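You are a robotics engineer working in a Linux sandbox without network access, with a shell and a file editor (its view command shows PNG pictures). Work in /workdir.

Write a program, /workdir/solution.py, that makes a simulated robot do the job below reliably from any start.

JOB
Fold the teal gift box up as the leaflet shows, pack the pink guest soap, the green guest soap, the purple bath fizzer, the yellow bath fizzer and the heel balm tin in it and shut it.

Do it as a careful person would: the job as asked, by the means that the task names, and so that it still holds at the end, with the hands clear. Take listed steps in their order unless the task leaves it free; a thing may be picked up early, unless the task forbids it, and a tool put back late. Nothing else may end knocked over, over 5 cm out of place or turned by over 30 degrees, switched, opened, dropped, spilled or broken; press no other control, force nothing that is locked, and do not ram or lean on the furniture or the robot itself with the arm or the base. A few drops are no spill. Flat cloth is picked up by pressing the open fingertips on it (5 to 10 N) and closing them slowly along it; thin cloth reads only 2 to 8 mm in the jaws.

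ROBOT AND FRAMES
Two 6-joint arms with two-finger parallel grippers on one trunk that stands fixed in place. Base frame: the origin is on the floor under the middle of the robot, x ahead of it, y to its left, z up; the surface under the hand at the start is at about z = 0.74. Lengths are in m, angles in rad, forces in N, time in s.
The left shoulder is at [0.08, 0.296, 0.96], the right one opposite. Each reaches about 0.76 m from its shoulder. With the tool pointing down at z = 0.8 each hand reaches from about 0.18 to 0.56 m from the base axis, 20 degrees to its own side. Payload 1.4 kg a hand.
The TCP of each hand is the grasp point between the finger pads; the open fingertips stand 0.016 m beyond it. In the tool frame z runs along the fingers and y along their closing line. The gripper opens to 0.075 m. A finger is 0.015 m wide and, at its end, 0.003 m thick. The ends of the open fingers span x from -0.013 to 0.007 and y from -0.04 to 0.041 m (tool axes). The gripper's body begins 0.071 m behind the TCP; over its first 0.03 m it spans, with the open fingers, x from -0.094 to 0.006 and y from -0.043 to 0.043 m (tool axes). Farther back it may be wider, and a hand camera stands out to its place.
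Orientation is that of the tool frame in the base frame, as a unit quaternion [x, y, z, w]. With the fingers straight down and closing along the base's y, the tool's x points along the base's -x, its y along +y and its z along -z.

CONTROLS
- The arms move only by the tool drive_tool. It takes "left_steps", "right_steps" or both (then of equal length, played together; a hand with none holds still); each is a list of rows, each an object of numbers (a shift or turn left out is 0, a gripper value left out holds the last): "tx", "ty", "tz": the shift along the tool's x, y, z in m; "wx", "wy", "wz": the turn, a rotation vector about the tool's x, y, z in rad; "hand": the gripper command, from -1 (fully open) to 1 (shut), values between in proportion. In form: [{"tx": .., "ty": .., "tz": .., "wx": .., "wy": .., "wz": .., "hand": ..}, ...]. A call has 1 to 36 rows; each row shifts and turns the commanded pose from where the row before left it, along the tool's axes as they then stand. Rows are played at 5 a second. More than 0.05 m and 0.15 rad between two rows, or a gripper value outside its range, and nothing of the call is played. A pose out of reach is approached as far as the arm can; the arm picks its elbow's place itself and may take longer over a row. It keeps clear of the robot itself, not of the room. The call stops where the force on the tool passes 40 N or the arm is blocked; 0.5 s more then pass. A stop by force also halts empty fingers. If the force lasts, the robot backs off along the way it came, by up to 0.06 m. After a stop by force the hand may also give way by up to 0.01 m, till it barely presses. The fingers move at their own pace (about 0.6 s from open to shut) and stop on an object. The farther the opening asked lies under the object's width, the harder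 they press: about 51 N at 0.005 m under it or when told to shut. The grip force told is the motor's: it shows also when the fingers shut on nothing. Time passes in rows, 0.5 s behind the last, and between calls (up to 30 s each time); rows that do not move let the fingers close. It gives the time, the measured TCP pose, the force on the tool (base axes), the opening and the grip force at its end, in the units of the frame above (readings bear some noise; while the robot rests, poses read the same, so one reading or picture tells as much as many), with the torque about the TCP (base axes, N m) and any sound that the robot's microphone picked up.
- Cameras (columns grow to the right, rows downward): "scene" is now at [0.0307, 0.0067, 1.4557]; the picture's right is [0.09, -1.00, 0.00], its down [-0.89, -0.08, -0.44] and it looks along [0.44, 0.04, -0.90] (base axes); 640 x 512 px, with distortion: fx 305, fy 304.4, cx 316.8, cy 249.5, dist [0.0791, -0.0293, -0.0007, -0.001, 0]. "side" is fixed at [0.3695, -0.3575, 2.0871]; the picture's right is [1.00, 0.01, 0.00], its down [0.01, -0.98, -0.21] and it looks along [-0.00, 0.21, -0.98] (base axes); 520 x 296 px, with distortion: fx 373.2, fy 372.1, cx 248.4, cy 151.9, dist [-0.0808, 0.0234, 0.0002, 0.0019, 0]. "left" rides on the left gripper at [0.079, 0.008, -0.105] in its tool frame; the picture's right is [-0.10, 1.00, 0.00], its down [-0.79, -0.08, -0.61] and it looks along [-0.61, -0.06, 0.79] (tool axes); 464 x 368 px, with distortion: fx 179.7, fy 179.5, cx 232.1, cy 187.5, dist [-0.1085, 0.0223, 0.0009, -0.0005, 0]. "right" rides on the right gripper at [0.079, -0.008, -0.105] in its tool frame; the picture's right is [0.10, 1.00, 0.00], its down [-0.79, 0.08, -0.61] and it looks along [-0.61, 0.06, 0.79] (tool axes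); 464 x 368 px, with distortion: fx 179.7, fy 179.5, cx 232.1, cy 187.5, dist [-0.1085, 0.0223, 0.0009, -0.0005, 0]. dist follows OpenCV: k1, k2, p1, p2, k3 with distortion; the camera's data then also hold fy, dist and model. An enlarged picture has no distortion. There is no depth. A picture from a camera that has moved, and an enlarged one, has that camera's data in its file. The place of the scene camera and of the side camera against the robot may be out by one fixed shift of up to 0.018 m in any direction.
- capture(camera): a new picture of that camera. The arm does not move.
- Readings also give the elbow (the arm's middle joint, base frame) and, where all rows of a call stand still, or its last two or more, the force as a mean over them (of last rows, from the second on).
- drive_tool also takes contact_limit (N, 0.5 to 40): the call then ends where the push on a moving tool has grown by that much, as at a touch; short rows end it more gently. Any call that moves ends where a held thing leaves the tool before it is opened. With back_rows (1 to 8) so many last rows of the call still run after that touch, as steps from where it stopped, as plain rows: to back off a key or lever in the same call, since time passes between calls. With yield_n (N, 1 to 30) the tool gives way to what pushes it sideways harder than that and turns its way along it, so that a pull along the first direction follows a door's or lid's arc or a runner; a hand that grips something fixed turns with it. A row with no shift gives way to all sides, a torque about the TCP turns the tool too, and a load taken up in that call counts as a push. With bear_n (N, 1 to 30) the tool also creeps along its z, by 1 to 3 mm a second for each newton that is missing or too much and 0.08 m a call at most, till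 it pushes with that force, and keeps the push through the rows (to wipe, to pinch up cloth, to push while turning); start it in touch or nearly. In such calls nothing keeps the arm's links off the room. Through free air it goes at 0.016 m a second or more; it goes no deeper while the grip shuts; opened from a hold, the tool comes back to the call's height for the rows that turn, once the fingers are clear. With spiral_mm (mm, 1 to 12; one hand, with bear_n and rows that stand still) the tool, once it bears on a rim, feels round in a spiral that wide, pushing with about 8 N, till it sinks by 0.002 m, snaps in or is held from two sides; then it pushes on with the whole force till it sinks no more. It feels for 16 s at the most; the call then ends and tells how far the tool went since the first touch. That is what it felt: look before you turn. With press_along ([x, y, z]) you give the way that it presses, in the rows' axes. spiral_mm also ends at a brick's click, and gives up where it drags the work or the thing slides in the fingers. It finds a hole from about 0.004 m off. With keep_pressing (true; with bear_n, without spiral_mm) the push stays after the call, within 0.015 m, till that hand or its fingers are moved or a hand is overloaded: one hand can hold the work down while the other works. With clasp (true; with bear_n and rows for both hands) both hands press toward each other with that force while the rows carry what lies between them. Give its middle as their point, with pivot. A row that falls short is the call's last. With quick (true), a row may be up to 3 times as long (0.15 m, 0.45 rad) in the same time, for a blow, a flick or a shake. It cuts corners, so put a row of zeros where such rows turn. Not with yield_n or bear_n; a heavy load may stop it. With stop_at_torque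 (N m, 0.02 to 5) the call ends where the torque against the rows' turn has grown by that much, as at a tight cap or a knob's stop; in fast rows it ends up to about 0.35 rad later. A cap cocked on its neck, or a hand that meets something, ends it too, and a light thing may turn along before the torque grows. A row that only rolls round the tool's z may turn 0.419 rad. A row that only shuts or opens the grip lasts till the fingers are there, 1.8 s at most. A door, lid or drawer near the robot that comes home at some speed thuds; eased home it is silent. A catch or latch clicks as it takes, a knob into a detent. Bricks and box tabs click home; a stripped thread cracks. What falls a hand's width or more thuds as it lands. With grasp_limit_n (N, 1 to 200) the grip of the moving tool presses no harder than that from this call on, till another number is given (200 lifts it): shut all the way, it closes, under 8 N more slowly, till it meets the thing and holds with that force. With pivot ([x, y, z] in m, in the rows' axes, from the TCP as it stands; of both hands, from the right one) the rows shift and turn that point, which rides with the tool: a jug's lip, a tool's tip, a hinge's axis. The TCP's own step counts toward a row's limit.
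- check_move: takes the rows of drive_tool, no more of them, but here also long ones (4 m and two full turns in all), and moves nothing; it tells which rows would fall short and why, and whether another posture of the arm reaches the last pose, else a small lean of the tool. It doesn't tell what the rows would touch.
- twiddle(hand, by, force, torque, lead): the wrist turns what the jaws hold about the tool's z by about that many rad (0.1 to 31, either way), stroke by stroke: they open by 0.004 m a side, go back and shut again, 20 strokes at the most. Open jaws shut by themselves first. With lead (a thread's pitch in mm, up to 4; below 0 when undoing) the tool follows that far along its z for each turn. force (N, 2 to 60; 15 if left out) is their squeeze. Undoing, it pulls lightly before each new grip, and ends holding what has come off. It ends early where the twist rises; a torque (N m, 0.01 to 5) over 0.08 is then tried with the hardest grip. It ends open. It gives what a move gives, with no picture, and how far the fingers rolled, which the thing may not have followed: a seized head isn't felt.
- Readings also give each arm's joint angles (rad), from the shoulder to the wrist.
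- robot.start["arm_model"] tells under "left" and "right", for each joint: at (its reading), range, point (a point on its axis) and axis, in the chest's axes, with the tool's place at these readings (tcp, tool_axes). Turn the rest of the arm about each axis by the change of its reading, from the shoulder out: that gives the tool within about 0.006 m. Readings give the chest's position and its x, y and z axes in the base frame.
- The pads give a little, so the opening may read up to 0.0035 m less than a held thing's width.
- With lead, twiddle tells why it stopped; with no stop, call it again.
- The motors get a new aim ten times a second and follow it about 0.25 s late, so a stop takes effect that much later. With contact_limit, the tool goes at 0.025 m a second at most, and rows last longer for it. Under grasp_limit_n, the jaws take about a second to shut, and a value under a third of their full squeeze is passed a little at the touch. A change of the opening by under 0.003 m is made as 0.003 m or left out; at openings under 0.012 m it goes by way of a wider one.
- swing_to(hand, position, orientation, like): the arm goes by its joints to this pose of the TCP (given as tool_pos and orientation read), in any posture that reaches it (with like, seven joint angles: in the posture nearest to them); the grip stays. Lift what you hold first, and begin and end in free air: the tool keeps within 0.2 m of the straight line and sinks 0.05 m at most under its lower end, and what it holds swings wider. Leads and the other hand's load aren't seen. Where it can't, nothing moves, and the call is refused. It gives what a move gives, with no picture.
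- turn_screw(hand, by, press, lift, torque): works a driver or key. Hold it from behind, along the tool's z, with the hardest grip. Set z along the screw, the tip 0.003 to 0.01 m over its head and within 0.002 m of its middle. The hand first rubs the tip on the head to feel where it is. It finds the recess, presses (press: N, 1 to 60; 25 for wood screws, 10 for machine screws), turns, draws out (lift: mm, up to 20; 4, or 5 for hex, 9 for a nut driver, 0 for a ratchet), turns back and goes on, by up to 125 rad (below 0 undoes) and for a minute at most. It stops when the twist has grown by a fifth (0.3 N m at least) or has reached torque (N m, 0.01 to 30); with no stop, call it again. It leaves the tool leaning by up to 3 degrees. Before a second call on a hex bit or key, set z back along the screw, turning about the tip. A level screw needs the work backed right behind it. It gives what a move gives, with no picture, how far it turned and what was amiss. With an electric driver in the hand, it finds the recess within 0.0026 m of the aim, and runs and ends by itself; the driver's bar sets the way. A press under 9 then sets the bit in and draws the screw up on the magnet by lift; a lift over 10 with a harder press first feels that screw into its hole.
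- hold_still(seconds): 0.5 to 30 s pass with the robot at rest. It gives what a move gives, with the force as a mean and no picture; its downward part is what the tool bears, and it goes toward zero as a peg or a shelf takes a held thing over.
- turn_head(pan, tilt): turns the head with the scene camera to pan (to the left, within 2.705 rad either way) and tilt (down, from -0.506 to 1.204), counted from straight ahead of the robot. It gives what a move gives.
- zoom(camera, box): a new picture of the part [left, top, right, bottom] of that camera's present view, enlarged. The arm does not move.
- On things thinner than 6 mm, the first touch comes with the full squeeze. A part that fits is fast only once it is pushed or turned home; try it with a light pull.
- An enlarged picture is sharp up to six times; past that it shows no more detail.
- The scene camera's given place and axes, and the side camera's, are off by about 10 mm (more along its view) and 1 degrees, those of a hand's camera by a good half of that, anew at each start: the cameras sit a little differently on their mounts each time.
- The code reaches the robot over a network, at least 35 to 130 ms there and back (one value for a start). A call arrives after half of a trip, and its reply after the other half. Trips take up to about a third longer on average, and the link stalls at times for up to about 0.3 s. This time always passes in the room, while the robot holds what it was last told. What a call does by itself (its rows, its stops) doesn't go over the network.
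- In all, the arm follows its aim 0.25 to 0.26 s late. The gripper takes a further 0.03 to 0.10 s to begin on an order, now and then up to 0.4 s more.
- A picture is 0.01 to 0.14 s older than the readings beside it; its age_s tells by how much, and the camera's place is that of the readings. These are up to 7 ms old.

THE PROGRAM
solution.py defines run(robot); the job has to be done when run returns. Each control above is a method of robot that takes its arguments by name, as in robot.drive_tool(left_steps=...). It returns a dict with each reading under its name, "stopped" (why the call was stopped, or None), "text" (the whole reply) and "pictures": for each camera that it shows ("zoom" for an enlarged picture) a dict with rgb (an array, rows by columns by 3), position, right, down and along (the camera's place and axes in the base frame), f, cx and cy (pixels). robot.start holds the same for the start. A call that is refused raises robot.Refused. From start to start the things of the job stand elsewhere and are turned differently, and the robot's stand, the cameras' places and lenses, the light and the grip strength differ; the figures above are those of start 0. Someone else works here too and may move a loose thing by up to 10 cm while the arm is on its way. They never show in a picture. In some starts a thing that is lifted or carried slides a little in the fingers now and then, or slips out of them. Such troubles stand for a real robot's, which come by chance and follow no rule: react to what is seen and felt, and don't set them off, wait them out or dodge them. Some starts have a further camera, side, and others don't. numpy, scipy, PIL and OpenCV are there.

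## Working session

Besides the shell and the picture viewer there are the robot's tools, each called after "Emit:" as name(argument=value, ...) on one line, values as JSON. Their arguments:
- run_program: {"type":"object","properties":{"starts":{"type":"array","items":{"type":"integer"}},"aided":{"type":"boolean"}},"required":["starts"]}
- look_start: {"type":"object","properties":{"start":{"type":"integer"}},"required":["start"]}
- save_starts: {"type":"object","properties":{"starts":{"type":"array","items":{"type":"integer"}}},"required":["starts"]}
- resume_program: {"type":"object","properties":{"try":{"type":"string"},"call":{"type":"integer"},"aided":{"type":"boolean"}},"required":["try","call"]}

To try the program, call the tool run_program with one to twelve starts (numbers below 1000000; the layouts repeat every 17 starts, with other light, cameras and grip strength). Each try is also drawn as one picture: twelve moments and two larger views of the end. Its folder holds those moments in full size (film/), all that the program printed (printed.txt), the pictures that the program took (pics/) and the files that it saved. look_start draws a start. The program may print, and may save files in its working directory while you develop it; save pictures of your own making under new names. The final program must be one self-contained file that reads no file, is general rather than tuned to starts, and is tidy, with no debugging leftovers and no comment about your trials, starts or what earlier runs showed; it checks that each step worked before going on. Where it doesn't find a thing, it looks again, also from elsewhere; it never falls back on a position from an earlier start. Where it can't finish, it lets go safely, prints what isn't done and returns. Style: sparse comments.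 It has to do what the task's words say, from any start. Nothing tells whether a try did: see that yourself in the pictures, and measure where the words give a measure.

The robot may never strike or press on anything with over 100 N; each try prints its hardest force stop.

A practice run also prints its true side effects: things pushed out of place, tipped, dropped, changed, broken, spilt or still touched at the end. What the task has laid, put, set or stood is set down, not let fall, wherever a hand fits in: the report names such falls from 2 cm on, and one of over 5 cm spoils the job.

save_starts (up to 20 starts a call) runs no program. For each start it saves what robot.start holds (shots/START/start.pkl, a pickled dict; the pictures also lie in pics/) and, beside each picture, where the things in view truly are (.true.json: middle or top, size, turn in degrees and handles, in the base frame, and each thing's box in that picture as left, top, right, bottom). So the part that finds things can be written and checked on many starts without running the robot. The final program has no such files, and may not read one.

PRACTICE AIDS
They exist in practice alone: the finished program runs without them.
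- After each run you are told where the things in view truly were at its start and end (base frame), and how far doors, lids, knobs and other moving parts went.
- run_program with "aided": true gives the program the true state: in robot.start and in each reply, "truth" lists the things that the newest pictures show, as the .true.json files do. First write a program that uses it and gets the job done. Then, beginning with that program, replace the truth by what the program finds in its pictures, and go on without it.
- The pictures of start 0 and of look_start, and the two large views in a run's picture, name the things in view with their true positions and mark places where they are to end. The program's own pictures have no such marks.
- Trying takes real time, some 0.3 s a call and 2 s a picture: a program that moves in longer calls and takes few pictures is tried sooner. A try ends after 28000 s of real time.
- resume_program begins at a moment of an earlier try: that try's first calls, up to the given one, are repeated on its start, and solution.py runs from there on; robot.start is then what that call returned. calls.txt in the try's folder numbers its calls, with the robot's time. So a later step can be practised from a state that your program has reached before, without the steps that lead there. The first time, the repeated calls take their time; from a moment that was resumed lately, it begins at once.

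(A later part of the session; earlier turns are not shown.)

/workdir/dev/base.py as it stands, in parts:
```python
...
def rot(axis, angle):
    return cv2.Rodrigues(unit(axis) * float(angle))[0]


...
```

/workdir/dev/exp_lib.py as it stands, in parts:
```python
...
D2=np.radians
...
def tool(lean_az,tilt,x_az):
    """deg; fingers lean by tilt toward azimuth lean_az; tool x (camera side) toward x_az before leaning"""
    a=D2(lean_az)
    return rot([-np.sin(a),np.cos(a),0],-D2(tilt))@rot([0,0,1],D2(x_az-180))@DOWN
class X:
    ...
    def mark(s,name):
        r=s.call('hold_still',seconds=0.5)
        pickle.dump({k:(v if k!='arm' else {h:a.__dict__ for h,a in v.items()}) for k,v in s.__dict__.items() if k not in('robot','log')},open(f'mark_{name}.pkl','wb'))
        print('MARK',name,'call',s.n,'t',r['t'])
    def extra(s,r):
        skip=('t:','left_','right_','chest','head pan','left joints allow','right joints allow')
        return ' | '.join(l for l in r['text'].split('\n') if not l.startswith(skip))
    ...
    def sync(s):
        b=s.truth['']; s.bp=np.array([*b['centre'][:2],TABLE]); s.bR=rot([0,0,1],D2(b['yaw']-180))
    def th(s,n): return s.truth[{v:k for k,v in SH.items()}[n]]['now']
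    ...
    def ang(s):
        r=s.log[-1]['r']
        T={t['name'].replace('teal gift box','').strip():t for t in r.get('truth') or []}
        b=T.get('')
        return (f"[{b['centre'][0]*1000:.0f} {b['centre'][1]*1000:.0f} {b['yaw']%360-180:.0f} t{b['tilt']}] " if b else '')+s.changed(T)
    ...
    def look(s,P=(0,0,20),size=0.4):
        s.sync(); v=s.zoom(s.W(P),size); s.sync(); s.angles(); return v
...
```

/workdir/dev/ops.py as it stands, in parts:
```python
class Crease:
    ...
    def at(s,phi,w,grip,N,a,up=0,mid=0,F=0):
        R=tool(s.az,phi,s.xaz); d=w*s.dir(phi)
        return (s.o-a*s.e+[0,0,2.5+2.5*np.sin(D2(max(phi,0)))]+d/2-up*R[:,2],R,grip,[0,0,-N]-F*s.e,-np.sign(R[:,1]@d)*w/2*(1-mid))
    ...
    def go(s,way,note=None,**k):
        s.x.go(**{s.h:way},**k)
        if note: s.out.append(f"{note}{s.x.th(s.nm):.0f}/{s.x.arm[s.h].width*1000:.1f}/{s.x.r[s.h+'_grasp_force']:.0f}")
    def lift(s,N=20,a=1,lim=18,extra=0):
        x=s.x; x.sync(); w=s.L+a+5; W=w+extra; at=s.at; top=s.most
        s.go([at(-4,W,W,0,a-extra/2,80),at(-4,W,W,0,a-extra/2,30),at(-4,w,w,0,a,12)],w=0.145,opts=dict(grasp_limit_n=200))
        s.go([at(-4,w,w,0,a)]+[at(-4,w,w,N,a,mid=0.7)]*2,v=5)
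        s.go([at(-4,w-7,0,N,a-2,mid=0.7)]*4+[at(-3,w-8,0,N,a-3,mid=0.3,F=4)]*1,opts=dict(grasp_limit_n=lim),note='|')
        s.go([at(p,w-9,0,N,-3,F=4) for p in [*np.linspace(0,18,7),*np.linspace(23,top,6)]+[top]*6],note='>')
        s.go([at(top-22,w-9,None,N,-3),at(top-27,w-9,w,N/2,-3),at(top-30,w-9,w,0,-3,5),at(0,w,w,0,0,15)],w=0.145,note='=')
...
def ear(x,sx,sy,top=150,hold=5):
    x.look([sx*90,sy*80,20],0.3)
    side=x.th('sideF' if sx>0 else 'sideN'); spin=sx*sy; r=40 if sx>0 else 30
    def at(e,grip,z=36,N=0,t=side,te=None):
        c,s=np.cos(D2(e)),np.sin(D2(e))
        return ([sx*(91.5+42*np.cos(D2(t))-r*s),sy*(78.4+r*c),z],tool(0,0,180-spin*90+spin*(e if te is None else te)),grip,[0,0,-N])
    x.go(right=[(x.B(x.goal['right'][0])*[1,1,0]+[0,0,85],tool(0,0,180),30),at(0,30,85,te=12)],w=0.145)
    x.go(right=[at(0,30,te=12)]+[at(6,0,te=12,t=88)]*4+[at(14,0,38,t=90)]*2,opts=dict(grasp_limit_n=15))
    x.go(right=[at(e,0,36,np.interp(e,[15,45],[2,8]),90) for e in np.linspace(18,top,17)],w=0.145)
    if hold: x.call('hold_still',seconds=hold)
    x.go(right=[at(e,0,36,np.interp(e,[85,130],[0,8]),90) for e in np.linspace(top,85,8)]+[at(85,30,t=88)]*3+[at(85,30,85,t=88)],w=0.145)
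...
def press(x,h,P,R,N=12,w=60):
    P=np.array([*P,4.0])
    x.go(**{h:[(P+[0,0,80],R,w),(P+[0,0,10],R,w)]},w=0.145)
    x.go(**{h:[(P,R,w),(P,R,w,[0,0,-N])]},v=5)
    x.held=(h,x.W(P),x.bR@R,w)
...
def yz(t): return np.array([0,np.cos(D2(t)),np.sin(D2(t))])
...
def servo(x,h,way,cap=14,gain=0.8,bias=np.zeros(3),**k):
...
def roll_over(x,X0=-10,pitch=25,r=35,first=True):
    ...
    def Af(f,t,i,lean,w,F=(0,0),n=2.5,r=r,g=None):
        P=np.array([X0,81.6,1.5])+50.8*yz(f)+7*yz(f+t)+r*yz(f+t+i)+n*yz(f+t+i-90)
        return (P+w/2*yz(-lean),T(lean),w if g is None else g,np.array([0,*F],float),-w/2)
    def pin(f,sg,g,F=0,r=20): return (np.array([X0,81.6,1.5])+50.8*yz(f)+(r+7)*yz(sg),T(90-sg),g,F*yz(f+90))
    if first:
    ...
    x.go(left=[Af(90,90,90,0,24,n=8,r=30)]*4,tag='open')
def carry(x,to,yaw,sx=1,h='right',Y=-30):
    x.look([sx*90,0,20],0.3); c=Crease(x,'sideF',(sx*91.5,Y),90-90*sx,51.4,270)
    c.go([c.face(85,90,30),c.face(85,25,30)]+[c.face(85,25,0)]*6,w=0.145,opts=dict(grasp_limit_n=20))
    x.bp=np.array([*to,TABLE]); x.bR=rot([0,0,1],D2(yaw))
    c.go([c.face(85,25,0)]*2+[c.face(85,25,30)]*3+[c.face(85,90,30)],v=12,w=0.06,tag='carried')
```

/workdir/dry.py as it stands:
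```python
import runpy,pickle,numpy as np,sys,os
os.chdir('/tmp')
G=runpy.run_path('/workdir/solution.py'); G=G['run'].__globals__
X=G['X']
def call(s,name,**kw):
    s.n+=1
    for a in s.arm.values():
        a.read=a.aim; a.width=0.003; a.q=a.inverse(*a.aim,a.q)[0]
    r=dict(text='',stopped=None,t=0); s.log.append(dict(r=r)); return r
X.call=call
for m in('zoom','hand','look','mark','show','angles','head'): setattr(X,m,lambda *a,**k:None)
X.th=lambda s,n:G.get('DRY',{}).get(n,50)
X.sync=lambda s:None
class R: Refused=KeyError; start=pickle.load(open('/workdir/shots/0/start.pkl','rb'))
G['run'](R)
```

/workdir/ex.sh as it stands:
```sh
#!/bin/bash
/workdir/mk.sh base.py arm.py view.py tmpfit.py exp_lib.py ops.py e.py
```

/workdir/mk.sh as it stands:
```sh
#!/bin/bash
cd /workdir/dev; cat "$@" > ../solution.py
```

```bash
cd /workdir; python - <<'EOF'
import pickle,glob
for run,ns in (('048',(219,220,221)),('058',(131,133))):
    L=pickle.load(open(glob.glob(f'runs/{run}*/log.pkl')[0],'rb'))
    for e in L:
        if e['n']==ns[-1]:
            for t in e['r']['truth']:
                if any(k in t['name'] for k in('inner','wall top','front wall','slot','tab')) or t['name']=='teal gift box': print(run,t)
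EOF
cat runs/051_start0/printed.txt | cut -c1-160; ls runs/058_start0/pics runs/048_start0/pics
```

```text
048 {'name': 'teal gift box', 'centre': [0.403, -0.188, 0.741], 'size': [0.183, 0.163, 0.003], 'yaw': 178.0, 'tilt': 0, 'foot_top_z': [0.74, 0.743]}
048 {'name': 'teal gift box front wall', 'centre': [0.406, -0.107, 0.767], 'moves': 'turns', 'axis': [1.0, -0.03, 0.0], 'pivot': [0.406, -0.107, 0.741], 'now': 90.5, 'shut_open': [90.0, 0.0]}
048 {'name': 'teal gift box inner wall', 'centre': [0.405, -0.113, 0.771], 'handles': [[0.405, -0.113, 0.754]], 'moves': 'turns', 'axis': [1.0, -0.03, 0.0], 'pivot': [0.405, -0.113, 0.796], 'now': 120.7, 'shut_open': [90.0, 0.0]}
048 {'name': 'teal gift box wall top', 'centre': [0.406, -0.11, 0.794], 'moves': 'turns', 'axis': [1.0, -0.03, 0.0], 'pivot': [0.406, -0.107, 0.792], 'now': 58.7, 'shut_open': [90.0, 0.0]}
058 {'name': 'teal gift box', 'centre': [0.378, -0.213, 0.741], 'size': [0.183, 0.163, 0.003], 'yaw': -179.0, 'tilt': 0, 'foot_top_z': [0.74, 0.743]}
058 {'name': 'teal gift box inner wall', 'centre': [0.377, -0.138, 0.771], 'handles': [[0.377, -0.139, 0.754]], 'moves': 'turns', 'axis': [1.0, 0.01, 0.0], 'pivot': [0.377, -0.138, 0.796], 'now': 123.5, 'shut_open': [90.0, 0.0]}
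058 {'name': 'teal gift box front wall', 'centre': [0.377, -0.132, 0.767], 'moves': 'turns', 'axis': [1.0, 0.01, 0.0], 'pivot': [0.377, -0.132, 0.741], 'now': 90.6, 'shut_open': [90.0, 0.0]}
058 {'name': 'teal gift box wall top', 'centre': [0.377, -0.135, 0.795], 'moves': 'turns', 'axis': [1.0, 0.01, 0.0], 'pivot': [0.377, -0.132, 0.792], 'now': 54.4, 'shut_open': [90.0, 0.0]}
#222 hold l -16,79,11 e=2,1,-1 F=4,-3,5 w=8.5/35 [403 -188 -1 t1] inner=121 sideF=88 
#223 above r 72,75,69 e=2,-1,2 F=4,1,-0 w=0.0/34 [401 -188 -1 t0] sideN=88 
#225 down r 68,67,45 e=-2,-9,-14 F=-4,-1,3 w=0.0/34 [401 -188 -1 t0]  
#226 down r 68,68,44 e=-2,-8,-14 F=0,-1,8 w=0.0/34 [401 -188 -1 t0]  
#227 down r 69,67,45 e=-1,-9,-14 F=1,-0,12 w=0.0/35 [400 -188 -1 t0]  
#228 down r 69,68,44 e=-1,-8,-14 F=1,-0,21 w=0.0/35 [400 -188 -1 t0]  
#229 down r 68,67,43 e=-2,-9,-16 F=2,1,25 w=0.0/35 [400 -188 -1 t0]  
MARK sq call 231 t 555.6
runs/048_start0/pics:
274_zoom.json
274_zoom.png

runs/058_start0/pics:
168_zoom.json
168_zoom.png
171_zoom.json
171_zoom.png
174_zoom.json
174_zoom.png
```

```bash
cd /workdir && cat > dev/e.py <<'EOF'
RESUME='048_start0/mark_sq.pkl'
DRY=dict(inner=0,top=18,front=38)
def main(x):
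    x.sync(); R=tool(0,0,270); TL=tool(0,25,180)
    x.go(left=[([-16,78.5,12],TL,13)]*4,opts=dict(grasp_limit_n=200),tag='hold')
    x.go(right=[([40,-30,90],tool(0,0,200),0),([72,20,90],R,0),([72,76,75],R,0)],w=0.145)
    b=servo(x,'right',[([72,76,z],R,0,np.zeros(3),0) for z in(66,61)],v=5)
    for N in(8,16,24,32):
        b=servo(x,'right',[([72,76,56],R,0,np.array([0,0,-N]),0)],bias=b*[1,1,0],cap=36,v=5); print(x.extra(x.r))
    x.mark('crest')
    x.go(right=[([72,76,56],R,0),([72,76,75],R,0)],tag='off')
    x.go(left=[([-16,78.5,14],TL,30)]*4,tag='open')
EOF
./ex.sh; python dry.py | grep '!!'
```

```text
  !! 225 gap right 0.001 arm [72. 76. 56.]
  !! 226 gap right -0.015 arm [72. 76. 56.]
  !! 227 gap right -0.028 arm [72. 76. 56.]
  !! 228 gap right -0.036 arm [72. 76. 56.]
  !! 229 gap right -0.034 arm [72. 76. 56.]
```

```bash
cd /workdir && for c in "0,0,270|0,45,180" "180,10,270|0,40,180" "0,0,240|0,40,180" "0,0,120|0,35,180" "0,0,100|0,30,180"; do a=${c%|*}; b=${c#*|}; sed -i "s/R=tool([^)]*); TL=tool([^)]*)/R=tool($a); TL=tool($b)/" dev/e.py; ./ex.sh; echo $c; python dry.py | grep '!!' | tail -1; done
```

```text
0,0,270|0,45,180
180,10,270|0,40,180
0,0,240|0,40,180
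0,0,120|0,35,180
  !! 222 gap right -0.036 arm [56. -5. 90.]
0,0,100|0,30,180
  !! 229 gap right -0.003 arm [72. 76. 56.]
```

```bash
cd /workdir; sed -i "s/R=tool([^)]*); TL=tool([^)]*)/R=tool(0,0,245); TL=tool(0,40,180)/" dev/e.py; ./ex.sh; python dry.py | grep '!!'
```

```text
(no output)
```

Emit:
resume_program(try="048_start0", call=221, aided=true)

```text
start 0: the program ran to its end; ended at 562 s after 11 calls; force stops 0; side effects: gift box front is still touched; gift box inner is still touched; picture: runs/061_start0/film.png
truly, at the start (base frame, m): teal gift box middle [0.372, -0.137, 0.741], turned 171.0 degrees; pink guest soap middle [0.31, 0.22, 0.753], turned -87.0 degrees; teal gift box inside top [0.372, -0.139, 0.743], turned 171.0 degrees; green guest soap middle [0.392, 0.138, 0.753], turned -87.0 degrees; purple bath fizzer middle [0.31, 0.138, 0.753], turned -90.0 degrees; yellow bath fizzer middle [0.392, 0.22, 0.753], turned -90.0 degrees; heel balm tin middle [0.472, 0.18, 0.753], turned -90.0 degrees; teal gift box front wall middle [0.389, -0.031, 0.741], turned to -0.0 degrees (shut 90.0, open 0.0); teal gift box right side middle [0.256, -0.118, 0.741], turned to 0.0 degrees (shut 90.0, open 0.0); teal gift box right front ear middle [0.273, -0.012, 0.741], turned to -0.0 degrees (shut 90.0, open 0.0); teal gift box wall top middle [0.393, -0.003, 0.741], turned to -0.0 degrees (shut 90.0, open 0.0); teal gift box inner wall middle [0.398, 0.026, 0.741], turned to -0.0 degrees (shut 90.0, open 0.0); teal gift box back wall middle [0.355, -0.243, 0.741], turned to -0.0 degrees (shut 90.0, open 0.0); teal gift box right back ear middle [0.239, -0.224, 0.741], turned to 0.0 degrees (shut 90.0, open 0.0); teal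 gift box left side middle [0.488, -0.156, 0.741], turned to 0.0 degrees (shut 90.0, open 0.0); teal gift box left front ear middle [0.504, -0.049, 0.741], turned to -0.0 degrees (shut 90.0, open 0.0)
truly, at the end (base frame, m): teal gift box middle [0.403, -0.18, 0.742], turned 178.0 degrees; pink guest soap middle [0.31, 0.22, 0.753], turned -87.0 degrees; teal gift box inside top [0.403, -0.182, 0.743], turned 178.0 degrees; green guest soap middle [0.392, 0.138, 0.753], turned -87.0 degrees; purple bath fizzer middle [0.31, 0.138, 0.753], turned -90.0 degrees; yellow bath fizzer middle [0.392, 0.22, 0.753], turned -90.0 degrees; heel balm tin middle [0.472, 0.18, 0.753], turned -90.0 degrees; teal gift box inner wall middle [0.405, -0.114, 0.775], turned to 103.6 degrees (shut 90.0, open 0.0); teal gift box front wall middle [0.405, -0.098, 0.767], turned to 88.3 degrees (shut 90.0, open 0.0); teal gift box right front ear middle [0.342, -0.099, 0.768], turned to 89.4 degrees (shut 90.0, open 0.0); teal gift box wall top middle [0.405, -0.1, 0.795], turned to 50.0 degrees (shut 90.0, open 0.0); teal gift box left front ear middle [0.469, -0.104, 0.768], turned to 89.4 degrees (shut 90.0, open 0.0); teal gift box left side middle [0.495, -0.183, 0.767], turned to 87.6 degrees (shut 90.0, open 0.0); teal gift box right side middle [0.31, -0.177, 0.767], turned to 87.6 degrees (shut 90.0, open 0.0); teal gift box right back ear middle [0.335, -0.261, 0.768], turned to 79.1 degrees (shut 90.0, open 0.0); teal gift box left back ear middle [0.465, -0.267, 0.768], turned to 75.9 degrees (shut 90.0, open 0.0)
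truly, parts that move: teal gift box front wall turns from 90 (shut) to 0 (open) degrees: -0 at the start, -0.1 to 91.2 on the way, 88.3 at the end; teal gift box right side turns from 90 (shut) to 0 (open) degrees: 0 at the start, 0 to 135.2 on the way, 87.6 at the end; teal gift box right front ear turns from 90 (shut) to 0 (open) degrees: -0 at the start, -1.1 to 137.4 on the way, 89.4 at the end; teal gift box wall top turns from 90 (shut) to 0 (open) degrees: -0 at the start, -1.8 to 68.9 on the way, 50 at the end; teal gift box inner wall turns from 90 (shut) to 0 (open) degrees: -0 at the start, -0 to 134.2 on the way, 103.6 at the end; teal gift box back wall turns from 90 (shut) to 0 (open) degrees: -0 at the start, -1.4 to 0.4 on the way, 0 at the end; teal gift box right back ear turns from 90 (shut) to 0 (open) degrees: 0 at the start, -1.2 to 137.2 on the way, 79.1 at the end; teal gift box left side turns from 90 (shut) to 0 (open) degrees: 0 at the start, 0 to 137.5 on the way, 87.6 at the end
#222 hold l -17,79,10 e=-1,1,-2 F=1,-2,1 w=12.9/1 [403 -187 -2 t0] inner=120 top=55 
224 A [72. 76. 69.] e [0. 0. 3.] F [0. 0. 0.] [402 -187 -2 t0] sideF=88
225 A [73. 76. 62.] e [1. 0. 1.] F [ 0.2 -0.  -0.8] [402 -187 -2 t0] 
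226 A [73. 76. 60.] e [1. 0. 4.] F [ 0.1 -0.1 -8. ] [402 -187 -2 t0] 

227 A [73. 77. 60.] e [1. 1. 4.] F [  0.2  -0.  -16. ] [402 -187 -2 t0] inner=117 sideN=88 top=58

228 A [74. 77. 59.] e [2. 1. 3.] F [  0.3  -0.2 -24. ] [402 -187 -2 t0] inner=107 top=69

229 A [73. 76. 55.] e [ 1. -0. -1.] F [  0.2  -0.2 -32. ] [402 -187 -2 t0] 

MARK crest call 230 t 557.0
#231 off r 71,74,71 e=-1,-2,-4 F=4,2,-2 w=0.0/35 [402 -187 -2 t0] inner=112 top=63 
#232 open l -17,78,10 e=-1,-0,-4 F=0,-0,-0 w=29.9/1 [403 -180 -2 t0] front=88 inner=104 top=50
```

```bash
cd /workdir; sed -i "s/x.go(left=\[(\[-16,78.5,12\],TL,13)\]\*4,opts=dict(grasp_limit_n=200),tag='hold')/x.go(left=[([-16,78.5,12],TL,16)]*4,opts=dict(grasp_limit_n=200)); x.go(left=[([-16,78.5,12],TL,0)]*7+[([-16,78.5,12],TL,0,[0,0,-8])],opts=dict(grasp_limit_n=12),tag='hold')/" dev/e.py; ./ex.sh; python dry.py | grep '!!'; grep -c "n=12" dev/e.py
```

```text
1
```

Emit:
resume_program(try="048_start0", call=221, aided=true)

```text
start 0: the program ran to its end; ended at 565 s after 12 calls; force stops 0; side effects: gift box front is still touched; gift box inner is still touched; picture: runs/062_start0/film.png
truly, at the start (base frame, m): teal gift box middle [0.372, -0.137, 0.741], turned 171.0 degrees; pink guest soap middle [0.31, 0.22, 0.753], turned -87.0 degrees; teal gift box inside top [0.372, -0.139, 0.743], turned 171.0 degrees; green guest soap middle [0.392, 0.138, 0.753], turned -87.0 degrees; purple bath fizzer middle [0.31, 0.138, 0.753], turned -90.0 degrees; yellow bath fizzer middle [0.392, 0.22, 0.753], turned -90.0 degrees; heel balm tin middle [0.472, 0.18, 0.753], turned -90.0 degrees; teal gift box front wall middle [0.389, -0.031, 0.741], turned to -0.0 degrees (shut 90.0,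 open 0.0); teal gift box right side middle [0.256, -0.118, 0.741], turned to 0.0 degrees (shut 90.0, open 0.0); teal gift box right front ear middle [0.273, -0.012, 0.741], turned to -0.0 degrees (shut 90.0, open 0.0); teal gift box wall top middle [0.393, -0.003, 0.741], turned to -0.0 degrees (shut 90.0, open 0.0); teal gift box inner wall middle [0.398, 0.026, 0.741], turned to -0.0 degrees (shut 90.0, open 0.0); teal gift box back wall middle [0.355, -0.243, 0.741], turned to -0.0 degrees (shut 90.0, open 0.0); teal gift box right back ear middle [0.239, -0.224, 0.741], turned to 0.0 degrees (shut 90.0, open 0.0); teal gift box left side middle [0.488, -0.156, 0.741], turned to 0.0 degrees (shut 90.0, open 0.0); teal gift box left front ear middle [0.504, -0.049, 0.741], turned to -0.0 degrees (shut 90.0, open 0.0)
truly, at the end (base frame, m): teal gift box middle [0.401, -0.179, 0.742], turned 178.0 degrees; pink guest soap middle [0.31, 0.22, 0.753], turned -87.0 degrees; teal gift box inside top [0.401, -0.18, 0.743], turned 178.0 degrees; green guest soap middle [0.392, 0.138, 0.753], turned -87.0 degrees; purple bath fizzer middle [0.31, 0.138, 0.753], turned -90.0 degrees; yellow bath fizzer middle [0.392, 0.22, 0.753], turned -90.0 degrees; heel balm tin middle [0.472, 0.18, 0.753], turned -90.0 degrees; teal gift box front wall middle [0.404, -0.096, 0.767], turned to 88.6 degrees (shut 90.0, open 0.0); teal gift box inner wall middle [0.403, -0.112, 0.775], turned to 109.0 degrees (shut 90.0, open 0.0); teal gift box right front ear middle [0.34, -0.098, 0.768], turned to 89.5 degrees (shut 90.0, open 0.0); teal gift box wall top middle [0.404, -0.098, 0.795], turned to 44.6 degrees (shut 90.0, open 0.0); teal gift box left side middle [0.493, -0.182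, 0.767], turned to 87.5 degrees (shut 90.0, open 0.0); teal gift box right side middle [0.308, -0.175, 0.767], turned to 87.5 degrees (shut 90.0, open 0.0); teal gift box right back ear middle [0.333, -0.26, 0.768], turned to 79.1 degrees (shut 90.0, open 0.0); teal gift box left back ear middle [0.462, -0.266, 0.768], turned to 75.9 degrees (shut 90.0, open 0.0); teal gift box back wall middle [0.397, -0.286, 0.742], turned to 0.1 degrees (shut 90.0, open 0.0)
truly, parts that move: teal gift box front wall turns from 90 (shut) to 0 (open) degrees: -0 at the start, -0 to 90.5 on the way, 88.6 at the end; teal gift box right side turns from 90 (shut) to 0 (open) degrees: 0 at the start, 0 to 88 on the way, 87.5 at the end; teal gift box right front ear turns from 90 (shut) to 0 (open) degrees: -0 at the start, -0 to 90 on the way, 89.5 at the end; teal gift box wall top turns from 90 (shut) to 0 (open) degrees: -0 at the start, -0 to 61.1 on the way, 44.6 at the end; teal gift box inner wall turns from 90 (shut) to 0 (open) degrees: -0 at the start, -0 to 120.7 on the way, 109 at the end; teal gift box back wall turns from 90 (shut) to 0 (open) degrees: -0 at the start, -0.2 to 0.1 on the way, 0.1 at the end; teal gift box right back ear turns from 90 (shut) to 0 (open) degrees: 0 at the start, 0 to 79.1 on the way, 79.1 at the end; teal gift box left side turns from 90 (shut) to 0 (open) degrees: 0 at the start, 0 to 88 on the way, 87.5 at the end
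#223 hold l -17,78,11 e=-1,-1,-1 F=1,-1,7 w=8.7/16 [401 -188 -2 t0] inner=121 sideF=88 
225 A [72. 76. 69.] e [ 0. -0.  3.] F [0. 0. 0.] [401 -188 -2 t0] sideN=88
226 A [71. 76. 61.] e [-1. -0.  0.] F [ 0.1  0.  -0.8] [401 -188 -2 t0] 
227 A [72. 75. 60.] e [ 0. -1.  4.] F [ 0.2  0.1 -8. ] [401 -188 -2 t0] 

228 A [73. 77. 60.] e [1. 1. 4.] F [  0.3   0.2 -16. ] [401 -188 -2 t0] 

229 A [73. 77. 60.] e [1. 1. 4.] F [  0.4   0.1 -24. ] [401 -188 -2 t0] top=60

230 A [72. 76. 55.] e [ 0. -0. -1.] F [  0.4   0.1 -32. ] [401 -188 -2 t0] inner=119

MARK crest call 231 t 560.0
#232 off r 71,75,72 e=-1,-1,-3 F=-1,-0,-1 w=0.0/35 [401 -188 -2 t0]  
#233 open l -19,80,11 e=-3,1,-3 F=1,-1,-0 w=29.7/1 [401 -179 -2 t0] front=89 inner=109 top=45
```

```bash
cd /workdir && python - <<'EOF'
s=open('dev/ops.py').read()
a=s.index("    def pin(f,sg"); b=s.index("def carry(")
new='''    def pin(f,sg,g,F=0,r=26): return (np.array([X0,81.6,1.5])+57.8*yz(f)+r*yz(sg),T(90-sg),g,F*yz(f+90))
    def low(Y,z): return (np.array([X0,Y,z])+14*yz(130),T(50),28)
    if first:
        x.look([0,100,20],0.35); i0=x.th('inner')+x.th('top')
        press(x,'right',(-10,-35),tool(90,17,180),24,0); x.sync()
        x.go(left=[low(205,70),low(200,12),low(178,7),low(168,10)]+[pin(0,40,0)]*6,w=0.145,opts=dict(grasp_limit_n=35),tag='pinch')
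        x.go(left=[pin(f,sg,0,F) for f,sg,F in((5,42,3),(15,50,4),(45,75,4),(70,88,3),(84,92,2))],v=8,tag='up')
        x.call('hold_still',seconds=3)
        x.go(left=[pin(48,68,0)]+[pin(48,68,30)]*3+[pin(48,68,30,r=70)],tag='rel')
        x.mark('raised')
    f0,i0=x.th('front'),x.th('inner')+x.th('top')
    x.go(left=[Af(f0,0,i0,35,10,n=25,r=70),Af(f0,0,i0,48,10,n=10,r=24)],w=0.145,opts=dict(grasp_limit_n=200))
    x.smooth=True
    way=[Af(f,t,i,lean,w,F*yz(f+t+i+90+d)[1:],n=2,r=r) for f,t,i,lean,w,F,d,r in(
        (55,2,i0+5,45,20,1.5,0,24),(72,5,i0+12,42,30,3,0,24),(86,7,36,40,45,4,0,24),(91,14,42,36,50,9,0,24),(91,26,44,33,50,11,0,24),(91,40,44,30,50,11,0,24),(90,55,44,26,50,11,0,25),
        (90,70,44,20,48,11,0,26),(90,84,45,14,42,11,0,28),(90,88,56,8,32,10,0,31))]
    b=servo(x,'left',way,v=6,w=0.08,cap=17)
    x.smooth=False
    x.call('zoom',camera='left',box=[110,90,354,284]); x.mark('half')
    x.go(left=[Af(90,88,70,4,22,(0,-7),1.5,g=0,r=31)]+[Af(90,90,90,0,10,(0,-6),1.5,g=0,r=30)]*6,v=3,opts=dict(grasp_limit_n=30),tag='squeeze')
    x.call('zoom',camera='left',box=[110,90,354,284]); x.mark('sq')
    x.go(left=[Af(90,90,90,0,24,n=8,r=30)]*4,tag='open')
'''
open('dev/ops.py','w').write(s[:a]+new+s[b:])
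EOF
cat > dev/e.py <<'EOF'
RESUME='053_start0/mark_sides.pkl'
DRY=dict(inner=21,top=0,front=38)
def main(x):
    c=Crease(x,'inner',(0,139.4),90,49,180,most=46); x.look(c.o,0.3); c.lift(); print(*c.out,x.ang())
    x.go(right=[([0,150,100],tool(0,0,180),30)])
    for sx,sy in((1,1),(-1,1),(1,-1),(-1,-1)): ear(x,sx,sy,top=150,hold=4)
    x.look(); x.mark('ears')
    roll_over(x)
    x.look(); x.mark('rolled')
EOF
./ex.sh; python dry.py | grep '!!'
```

```text
(no output)
```

Emit:
resume_program(try="053_start0", call=72, aided=true)

```text
start 0: the program ran to its end; ended at 296 s after 60 calls; force stops 0; side effects: gift box is still touched; gift box front is still touched; gift box inner is still touched; picture: runs/063_start0/film.png
truly, at the start (base frame, m): teal gift box middle [0.372, -0.137, 0.741], turned 171.0 degrees; pink guest soap middle [0.31, 0.22, 0.753], turned -87.0 degrees; teal gift box inside top [0.372, -0.139, 0.743], turned 171.0 degrees; green guest soap middle [0.392, 0.138, 0.753], turned -87.0 degrees; purple bath fizzer middle [0.31, 0.138, 0.753], turned -90.0 degrees; yellow bath fizzer middle [0.392, 0.22, 0.753], turned -90.0 degrees; heel balm tin middle [0.472, 0.18, 0.753], turned -90.0 degrees; teal gift box front wall middle [0.389, -0.031, 0.741], turned to -0.0 degrees (shut 90.0, open 0.0); teal gift box right side middle [0.256, -0.118, 0.741], turned to 0.0 degrees (shut 90.0, open 0.0); teal gift box right front ear middle [0.273, -0.012, 0.741], turned to -0.0 degrees (shut 90.0, open 0.0); teal gift box wall top middle [0.393, -0.003, 0.741], turned to -0.0 degrees (shut 90.0, open 0.0); teal gift box inner wall middle [0.398, 0.026, 0.741], turned to -0.0 degrees (shut 90.0, open 0.0); teal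 gift box back wall middle [0.355, -0.243, 0.741], turned to -0.0 degrees (shut 90.0, open 0.0); teal gift box right back ear middle [0.239, -0.224, 0.741], turned to 0.0 degrees (shut 90.0, open 0.0); teal gift box left side middle [0.488, -0.156, 0.741], turned to 0.0 degrees (shut 90.0, open 0.0); teal gift box left front ear middle [0.504, -0.049, 0.741], turned to -0.0 degrees (shut 90.0, open 0.0)
truly, at the end (base frame, m): teal gift box middle [0.388, -0.209, 0.741], turned -180.0 degrees; pink guest soap middle [0.31, 0.22, 0.753], turned -87.0 degrees; teal gift box inside top [0.388, -0.211, 0.743], turned -180.0 degrees; green guest soap middle [0.392, 0.138, 0.753], turned -87.0 degrees; purple bath fizzer middle [0.31, 0.138, 0.753], turned -90.0 degrees; yellow bath fizzer middle [0.392, 0.22, 0.753], turned -90.0 degrees; heel balm tin middle [0.472, 0.18, 0.753], turned -90.0 degrees; teal gift box inner wall middle [0.388, -0.142, 0.775], turned to 112.5 degrees (shut 90.0, open 0.0); teal gift box front wall middle [0.388, -0.127, 0.767], turned to 89.0 degrees (shut 90.0, open 0.0); teal gift box wall top middle [0.388, -0.129, 0.795], turned to 44.1 degrees (shut 90.0, open 0.0); teal gift box right front ear middle [0.325, -0.131, 0.768], turned to 89.5 degrees (shut 90.0, open 0.0); teal gift box right back ear middle [0.324, -0.29, 0.768], turned to 85.0 degrees (shut 90.0, open 0.0); teal gift box back wall middle [0.388, -0.316, 0.742], turned to 0.0 degrees (shut 90.0, open 0.0); teal gift box left front ear middle [0.451, -0.131, 0.768], turned to 89.5 degrees (shut 90.0, open 0.0); teal gift box left back ear middle [0.452, -0.291, 0.768], turned to 82.0 degrees (shut 90.0, open 0.0); teal gift box right side middle [0.296, -0.209, 0.767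], turned to 87.6 degrees (shut 90.0, open 0.0)
truly, parts that move: teal gift box front wall turns from 90 (shut) to 0 (open) degrees: -0 at the start, -0.1 to 92 on the way, 89 at the end; teal gift box right side turns from 90 (shut) to 0 (open) degrees: 0 at the start, 0 to 92.4 on the way, 87.6 at the end; teal gift box right front ear turns from 90 (shut) to 0 (open) degrees: -0 at the start, -5.8 to 148.3 on the way, 89.5 at the end; teal gift box wall top turns from 90 (shut) to 0 (open) degrees: -0 at the start, -0.3 to 57 on the way, 44.1 at the end; teal gift box inner wall turns from 90 (shut) to 0 (open) degrees: -0 at the start, -0 to 123.6 on the way, 112.5 at the end; teal gift box back wall turns from 90 (shut) to 0 (open) degrees: -0 at the start, -0.2 to -0 on the way, 0 at the end; teal gift box right back ear turns from 90 (shut) to 0 (open) degrees: 0 at the start, -6.1 to 147.6 on the way, 85 at the end; teal gift box left side turns from 90 (shut) to 0 (open) degrees: 0 at the start, 0 to 90.9 on the way, 78.6 at the end
       [380 -202 -7 t0] earBN=-6 earFN=-6 sideN=84
|0/47.4/15 >45/45.5/15 =20/55.4/0 [379 -201 -7 t0] inner=20 sideF=83
       [379 -201 -7 t0] 
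       [391 -217 5 t0] earFF=74 sideF=86
       [389 -219 3 t0] earFN=86
       [392 -212 -2 t0] earBF=82
       [388 -209 0 t0] earBN=85
MARK ears call 105 t 253.6
       [388 -209 0 t0] 
#109 pinch l -11,160,20 e=-1,0,1 F=-1,1,1 w=2.3/31 [388 -209 0 t0] inner=33 top=6 
#110 up l -10,94,84 e=-0,8,-1 F=-1,5,-0 w=2.3/32 [388 -209 0 t0] front=77 inner=16 earFF=86 earFN=88 top=1 
#112 rel l -9,146,107 e=1,-0,-2 F=2,-2,-0 w=30.4/0 [388 -209 0 t0] front=41 inner=21 sideF=79 earFN=86 
MARK raised call 113 t 274.0
115 A [-10. 118.  72.] e [ 0. -1. -1.] F [ 0.  -1.5  0.1] [388 -209 0 t0] front=61 earFF=82
116 A [-11.  92.  81.] e [-1. -0.  2.] F [-0.2 -2.1 -0.5] [388 -209 0 t0] front=80 inner=23 earFF=87 earFN=88 top=3
117 A [-13.  72.  80.] e [-3.  0.  1.] F [ 0.2 -3.  -2.6] [388 -209 0 t0] front=91 inner=31 earFF=91 earFN=91 top=7
118 A [-12.  59.  71.] e [-2. -1. -3.] F [ 0.8 -5.8 -8.5] [388 -209 0 t0] inner=46 earFF=99 earFN=109 top=27
119 A [-12.  58.  68.] e [-2.  2. -0.] F [  0.6  -3.5 -10.4] [388 -209 0 t0] inner=55
120 A [-13.  57.  67.] e [-3.  4.  5.] F [  1.3  -2.1 -11.9] [388 -209 0 t0] inner=64 top=24
121 A [-13.  56.  65.] e [-3.  5. 11.] F [  3.   -2.7 -15.2] [388 -209 0 t0] inner=68
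122 A [-13.  56.  63.] e [-3.  5. 17.] F [  4.5  -3.5 -16. ] [388 -209 0 t0] inner=72 earFN=105
123 A [-4. 43. 56.] e [ 6. -8. 19.] F [  5.3  -4.2 -15.6] [388 -209 0 t0] inner=86 earFF=96 earFN=100 top=20
124 A [-3. 52. 38.] e [ 7. -3.  9.] F [  5.8  -4.  -15.5] [388 -209 0 t0] inner=109 earFF=90 earFN=90 top=27
MARK half call 126 t 288.7
#127 squeeze l -4,78,27 e=6,-0,5 F=1,0,6 w=9.0/27 [388 -209 0 t0] inner=124 sideN=87 top=54 
MARK sq call 129 t 293.2
#130 open l -5,74,25 e=5,-5,3 F=1,-1,0 w=23.9/1 [388 -209 0 t0] front=89 inner=113 top=44 
       [388 -209 0 t0] 
MARK rolled call 132 t 295.9
```

```bash
cd /workdir && python - <<'EOF'
s=open('dev/ops.py').read()
a=s.index("    f0,i0=x.th('front')"); b=s.index("    b=servo(x,'left',way")
new='''    f0=x.th('front')
    def deep(f,sg,g,F=0,r=2): return (np.array([X0,81.6,1.5])+50.8*yz(f)+r*yz(sg),rot([1,0,0],D2(sg-90))@tool(0,np.interp(sg,[60,105],[20,38]),180),g,F*yz(f-90))
    x.go(left=[deep(f0,58,22,r=70),deep(f0,58,22,r=30),deep(f0,58,22),deep(f0,58,22)]+[deep(f0,58,0)]*6,v=15,opts=dict(grasp_limit_n=35),tag='deep')
    for f,sg,F in((34,78,5),(22,95,9),(6,110,12)): x.go(left=[deep(f,sg,0,F)]*2,v=5,tag='top')
    x.call('hold_still',seconds=4)
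    x.go(left=[deep(36,98,0)]+[deep(36,98,30)]*3+[deep(36,98,30,r=75)],tag='rel')
    x.mark('topped')
    f0,t0,i0=x.th('front'),x.th('top'),x.th('inner')
    x.go(left=[Af(f0,t0,i0,20,10,n=25,r=70),Af(f0,t0,i0,30,20,n=10)],w=0.145,opts=dict(grasp_limit_n=200))
    x.smooth=True
    way=[Af(f,t,i,lean,w,F*yz(f+t+i+90+d)[1:],n=4) for f,t,i,lean,w,F,d in(
        (55,t0+3,i0+3,30,35,1.5,0),(70,t0+6,i0+6,30,50,2.5,0),(82,t0+10,i0+9,28,55,4,0),(88,t0+15,i0+13,24,55,6,0),(90,78,42,18,52,8,0),(90,85,50,10,42,8,-10),(90,86,60,6,34,8,-20))]
'''
s=s[:a]+new+s[b:]
open('dev/ops.py','w').write(s)
EOF
cat > dev/e.py <<'EOF'
RESUME='063_start0/mark_raised.pkl'
DRY=dict(inner=21,top=55,front=41)
def main(x):
    roll_over(x,first=False)
    x.look(); x.mark('rolled')
EOF
./ex.sh; python dry.py | grep '!!'
```

```text
(no output)
```

Emit:
resume_program(try="063_start0", call=113, aided=true)

```text
start 0: the program ran to its end; ended at 311 s after 23 calls; force stops 0; side effects: gift box is still touched; gift box front is still touched; gift box inner is still touched; picture: runs/064_start0/film.png
truly, at the start (base frame, m): teal gift box middle [0.372, -0.137, 0.741], turned 171.0 degrees; pink guest soap middle [0.31, 0.22, 0.753], turned -87.0 degrees; teal gift box inside top [0.372, -0.139, 0.743], turned 171.0 degrees; green guest soap middle [0.392, 0.138, 0.753], turned -87.0 degrees; purple bath fizzer middle [0.31, 0.138, 0.753], turned -90.0 degrees; yellow bath fizzer middle [0.392, 0.22, 0.753], turned -90.0 degrees; heel balm tin middle [0.472, 0.18, 0.753], turned -90.0 degrees; teal gift box front wall middle [0.389, -0.031, 0.741], turned to -0.0 degrees (shut 90.0, open 0.0); teal gift box right side middle [0.256, -0.118, 0.741],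 turned to 0.0 degrees (shut 90.0, open 0.0); teal gift box right front ear middle [0.273, -0.012, 0.741], turned to -0.0 degrees (shut 90.0, open 0.0); teal gift box wall top middle [0.393, -0.003, 0.741], turned to -0.0 degrees (shut 90.0, open 0.0); teal gift box inner wall middle [0.398, 0.026, 0.741], turned to -0.0 degrees (shut 90.0, open 0.0); teal gift box back wall middle [0.355, -0.243, 0.741], turned to -0.0 degrees (shut 90.0, open 0.0); teal gift box right back ear middle [0.239, -0.224, 0.741], turned to 0.0 degrees (shut 90.0, open 0.0); teal gift box left side middle [0.488, -0.156, 0.741], turned to 0.0 degrees (shut 90.0, open 0.0); teal gift box left front ear middle [0.504, -0.049, 0.741], turned to -0.0 degrees (shut 90.0, open 0.0)
truly, at the end (base frame, m): teal gift box middle [0.388, -0.209, 0.741], turned -180.0 degrees; pink guest soap middle [0.31, 0.22, 0.753], turned -87.0 degrees; teal gift box inside top [0.388, -0.211, 0.743], turned -180.0 degrees; green guest soap middle [0.392, 0.138, 0.753], turned -87.0 degrees; purple bath fizzer middle [0.31, 0.138, 0.753], turned -90.0 degrees; yellow bath fizzer middle [0.392, 0.22, 0.753], turned -90.0 degrees; heel balm tin middle [0.472, 0.18, 0.753], turned -90.0 degrees; teal gift box inner wall middle [0.388, -0.152, 0.79], turned to 108.0 degrees (shut 90.0, open 0.0); teal gift box wall top middle [0.388, -0.128, 0.796], turned to 2.2 degrees (shut 90.0, open 0.0); teal gift box front wall middle [0.388, -0.128, 0.767], turned to 90.3 degrees (shut 90.0, open 0.0); teal gift box right front ear middle [0.323, -0.137, 0.769], turned to 101.6 degrees (shut 90.0, open 0.0); teal gift box right back ear middle [0.323, -0.29, 0.769], turned to 85.0 degrees (shut 90.0, open 0.0); teal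 gift box back wall middle [0.388, -0.316, 0.741], turned to 0.0 degrees (shut 90.0, open 0.0); teal gift box left back ear middle [0.45, -0.291, 0.766], turned to 81.9 degrees (shut 90.0, open 0.0); teal gift box left front ear middle [0.453, -0.145, 0.766], turned to 118.7 degrees (shut 90.0, open 0.0); teal gift box right side middle [0.295, -0.209, 0.767], turned to 85.9 degrees (shut 90.0, open 0.0)
truly, parts that move: teal gift box front wall turns from 90 (shut) to 0 (open) degrees: -0 at the start, -0.1 to 91.3 on the way, 90.3 at the end; teal gift box right side turns from 90 (shut) to 0 (open) degrees: 0 at the start, 0 to 92.4 on the way, 85.9 at the end; teal gift box right front ear turns from 90 (shut) to 0 (open) degrees: -0 at the start, -5.8 to 148.3 on the way, 101.6 at the end; teal gift box wall top turns from 90 (shut) to 0 (open) degrees: -0 at the start, -0.3 to 94 on the way, 2.2 at the end; teal gift box inner wall turns from 90 (shut) to 0 (open) degrees: -0 at the start, -0 to 108 on the way, 108 at the end; teal gift box back wall turns from 90 (shut) to 0 (open) degrees: -0 at the start, -0.2 to -0 on the way, 0 at the end; teal gift box right back ear turns from 90 (shut) to 0 (open) degrees: 0 at the start, -6.1 to 147.6 on the way, 85 at the end; teal gift box left side turns from 90 (shut) to 0 (open) degrees: 0 at the start, 0 to 90.9 on the way, 78.6 at the end
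#114 deep l -9,121,40 e=1,-0,4 F=-1,2,2 w=2.8/34 [388 -209 0 t0] front=44 inner=9 earFF=79 top=8 
#115 top l -9,126,35 e=1,2,3 F=-0,0,6 w=3.2/32 [388 -209 0 t0] front=33 inner=12 top=34 
#116 top l -11,133,13 e=-1,5,-9 F=2,-2,6 w=3.0/30 [388 -209 0 t0] front=3 top=81 
#117 top l -12,131,11 e=-2,0,3 F=0,4,12 w=3.0/31 [388 -209 0 t0] front=-0 inner=17 top=94 
#119 rel l -9,114,100 e=1,1,-6 F=-1,3,-1 w=29.9/0 [388 -209 0 t0] front=19 top=53 
MARK topped call 120 t 290.9
122 A [-11.  93.  75.] e [-1.  5. -3.] F [ 0.  -1.1 -1. ] [388 -209 0 t0] front=44 inner=24 top=68
123 A [-11.  70.  71.] e [-1.  5. -3.] F [ 0.3 -2.3 -2.8] [388 -209 0 t0] front=55 inner=27 earFF=88 top=75
124 A [-11.  50.  64.] e [-1.  1. -0.] F [ 0.8 -2.8 -5.2] [388 -209 0 t0] front=74 earFF=116 earFN=98
125 A [-11.  40.  56.] e [-1. -1.  1.] F [ 0.9 -1.7 -7.3] [388 -209 0 t0] front=83 inner=29 earFF=129 earFN=104 sideN=89
126 A [-9. 41. 56.] e [ 1. -1. 16.] F [ 1.1  1.5 -8.5] [388 -209 0 t0] earFN=100
127 A [-10.  41.  54.] e [-0. -6. 23.] F [  2.7  -0.6 -12.4] [388 -209 0 t0] front=87 inner=69 earFN=89 sideN=86 top=39
128 A [-10.  44.  52.] e [ 0. -7. 26.] F [  4.2  -2.3 -16.3] [388 -209 0 t0] front=91 inner=102 earFF=127 earFN=105 top=5
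MARK half call 130 t 304.0
#131 squeeze l -12,62,49 e=-2,-16,27 F=-4,6,13 w=42.1/28 [388 -209 0 t0] inner=106 earFF=123 top=2 
MARK sq call 133 t 308.0
#134 open l -12,64,48 e=-2,-15,26 F=-4,6,6 w=41.6/26 [388 -209 0 t0] earFF=120 earFN=102 
       [388 -209 0 t0] 
MARK rolled call 136 t 310.7
```

```bash
cd /workdir && python - <<'EOF'
s=open('dev/ops.py').read()
a=s.index("    if first:"); b=s.index("def carry(")
new='''    def deep(f,sg,g,F=0,r=2): return (np.array([X0,81.6,1.5])+50.8*yz(f)+r*yz(sg),rot([1,0,0],D2(sg-90))@tool(0,np.interp(sg,[45,60,105],[12,20,38]),180),g,F*yz(f-90))
    if first:
        x.look([0,100,20],0.35)
        press(x,'right',(-10,-35),tool(90,17,180),24,0); x.sync()
        x.go(left=[low(205,70),low(200,12),low(178,7),low(168,10)]+[pin(0,40,0)]*6,w=0.145,opts=dict(grasp_limit_n=35),tag='pinch')
        x.go(left=[pin(f,sg,0,F) for f,sg,F in((5,42,3),(15,48,4),(55,66,4),(55,66,4),(55,66,4),(28,50,0))],v=8,tag='up')
        x.go(left=[pin(26,48,20)]*3+[deep(25,48,20,r=15),deep(25,48,20),deep(25,48,20)]+[deep(25,48,0)]*6,v=10,tag='deep')
        x.go(left=[deep(f,sg,0,F) for f,sg,F in((20,70,4),(14,92,6),(8,112,8),(8,112,8))],v=5,tag='top')
        x.call('hold_still',seconds=3)
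        x.go(left=[deep(f,sg,0,F) for f,sg,F in((30,112,0),(55,112,-4),(78,112,-7),(78,112,-7))],v=8,tag='front')
        x.call('hold_still',seconds=3)
        x.go(left=[deep(42,100,0)]+[deep(42,100,30)]*3+[deep(42,100,30,r=75)],tag='rel')
        x.mark('topped')
    f0=x.th('front')
    def Bf(f,r,lean,w,F=(0,0),n=1.5,g=None): return (np.array([X0,81.6,1.5])+r*yz(f)+n*yz(f-90)-w/2*yz(-lean),T(lean),w if g is None else g,np.array([0,*F],float),0)
    x.go(left=[Bf(70,125,25,75),Bf(f0+10,85,45,75),Bf(f0,62,52,75,n=10),Bf(f0,40,52,75,n=10)],w=0.145,opts=dict(grasp_limit_n=200),tag='under')
    x.smooth=True
    way=[Bf(55,40,50,75,(-2,1)),Bf(72,40,48,75,(-4,1)),Bf(85,39,45,70,(-6,0)),Bf(91,38,42,60,(-7,0)),Bf(91,38,32,46,(-6,-2)),Bf(91,37,20,43,(-4,-5)),Bf(90,35,10,40,(-2,-7),2.5),Bf(90,30,4,36,(0,-8),3),Bf(90,24,3,28,(0,-8),3)]
    b=servo(x,'left',way,v=6,w=0.08,cap=15)
    x.smooth=False
    x.call('zoom',camera='left',box=[110,90,354,284]); x.mark('half')
    x.go(left=[Af(90,88,70,4,22,(0,-7),1.5,g=0,r=31)]+[Af(90,90,90,0,10,(0,-6),1.5,g=0,r=30)]*6,v=3,opts=dict(grasp_limit_n=20),tag='squeeze')
    x.call('zoom',camera='left',box=[110,90,354,284]); x.mark('sq')
    x.go(left=[Af(90,90,90,0,24,n=8,r=30)]*4,tag='open')
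'''
s=s[:a]+new+s[b:]
old="    x.go(right=[at(e,0,36,np.interp(e,[15,45],[2,8]),90) for e in np.linspace(18,top,17)],w=0.145)\n"
s=s.replace(old,"""    for es in (np.split(np.linspace(18,top,18),3) if sx+sy==2 else [np.linspace(18,top,18)]):
        x.go(right=[at(e,0,36,np.interp(e,[12,35],[2,15]),90) for e in es],w=0.145,tag='ear')
""")
open('dev/ops.py','w').write(s)
EOF
cat > dev/e.py <<'EOF'
RESUME='053_start0/mark_sides.pkl'
DRY=dict(inner=21,top=0,front=38)
def main(x):
    c=Crease(x,'inner',(0,139.4),90,49,180,most=46); x.look(c.o,0.3); c.lift(); print(*c.out,x.ang())
    x.go(right=[([0,150,100],tool(0,0,180),30)])
    for sx,sy in((1,1),(-1,1),(1,-1),(-1,-1)): ear(x,sx,sy,top=155,hold=4)
    x.look(); x.mark('ears')
    roll_over(x)
    x.look(); x.mark('rolled')
EOF
./ex.sh; python dry.py | grep '!!'
```

```text
  !! 107 gap left -0.007 arm [-10.  91.  53.]
```

```bash
cd /workdir && sed -i 's/(55,112,-4),(78,112,-7),(78,112,-7)/(55,108,-4),(76,106,-6),(76,106,-6)/' dev/ops.py; ./ex.sh; python dry.py | grep '!!'
```

```text
(no output)
```

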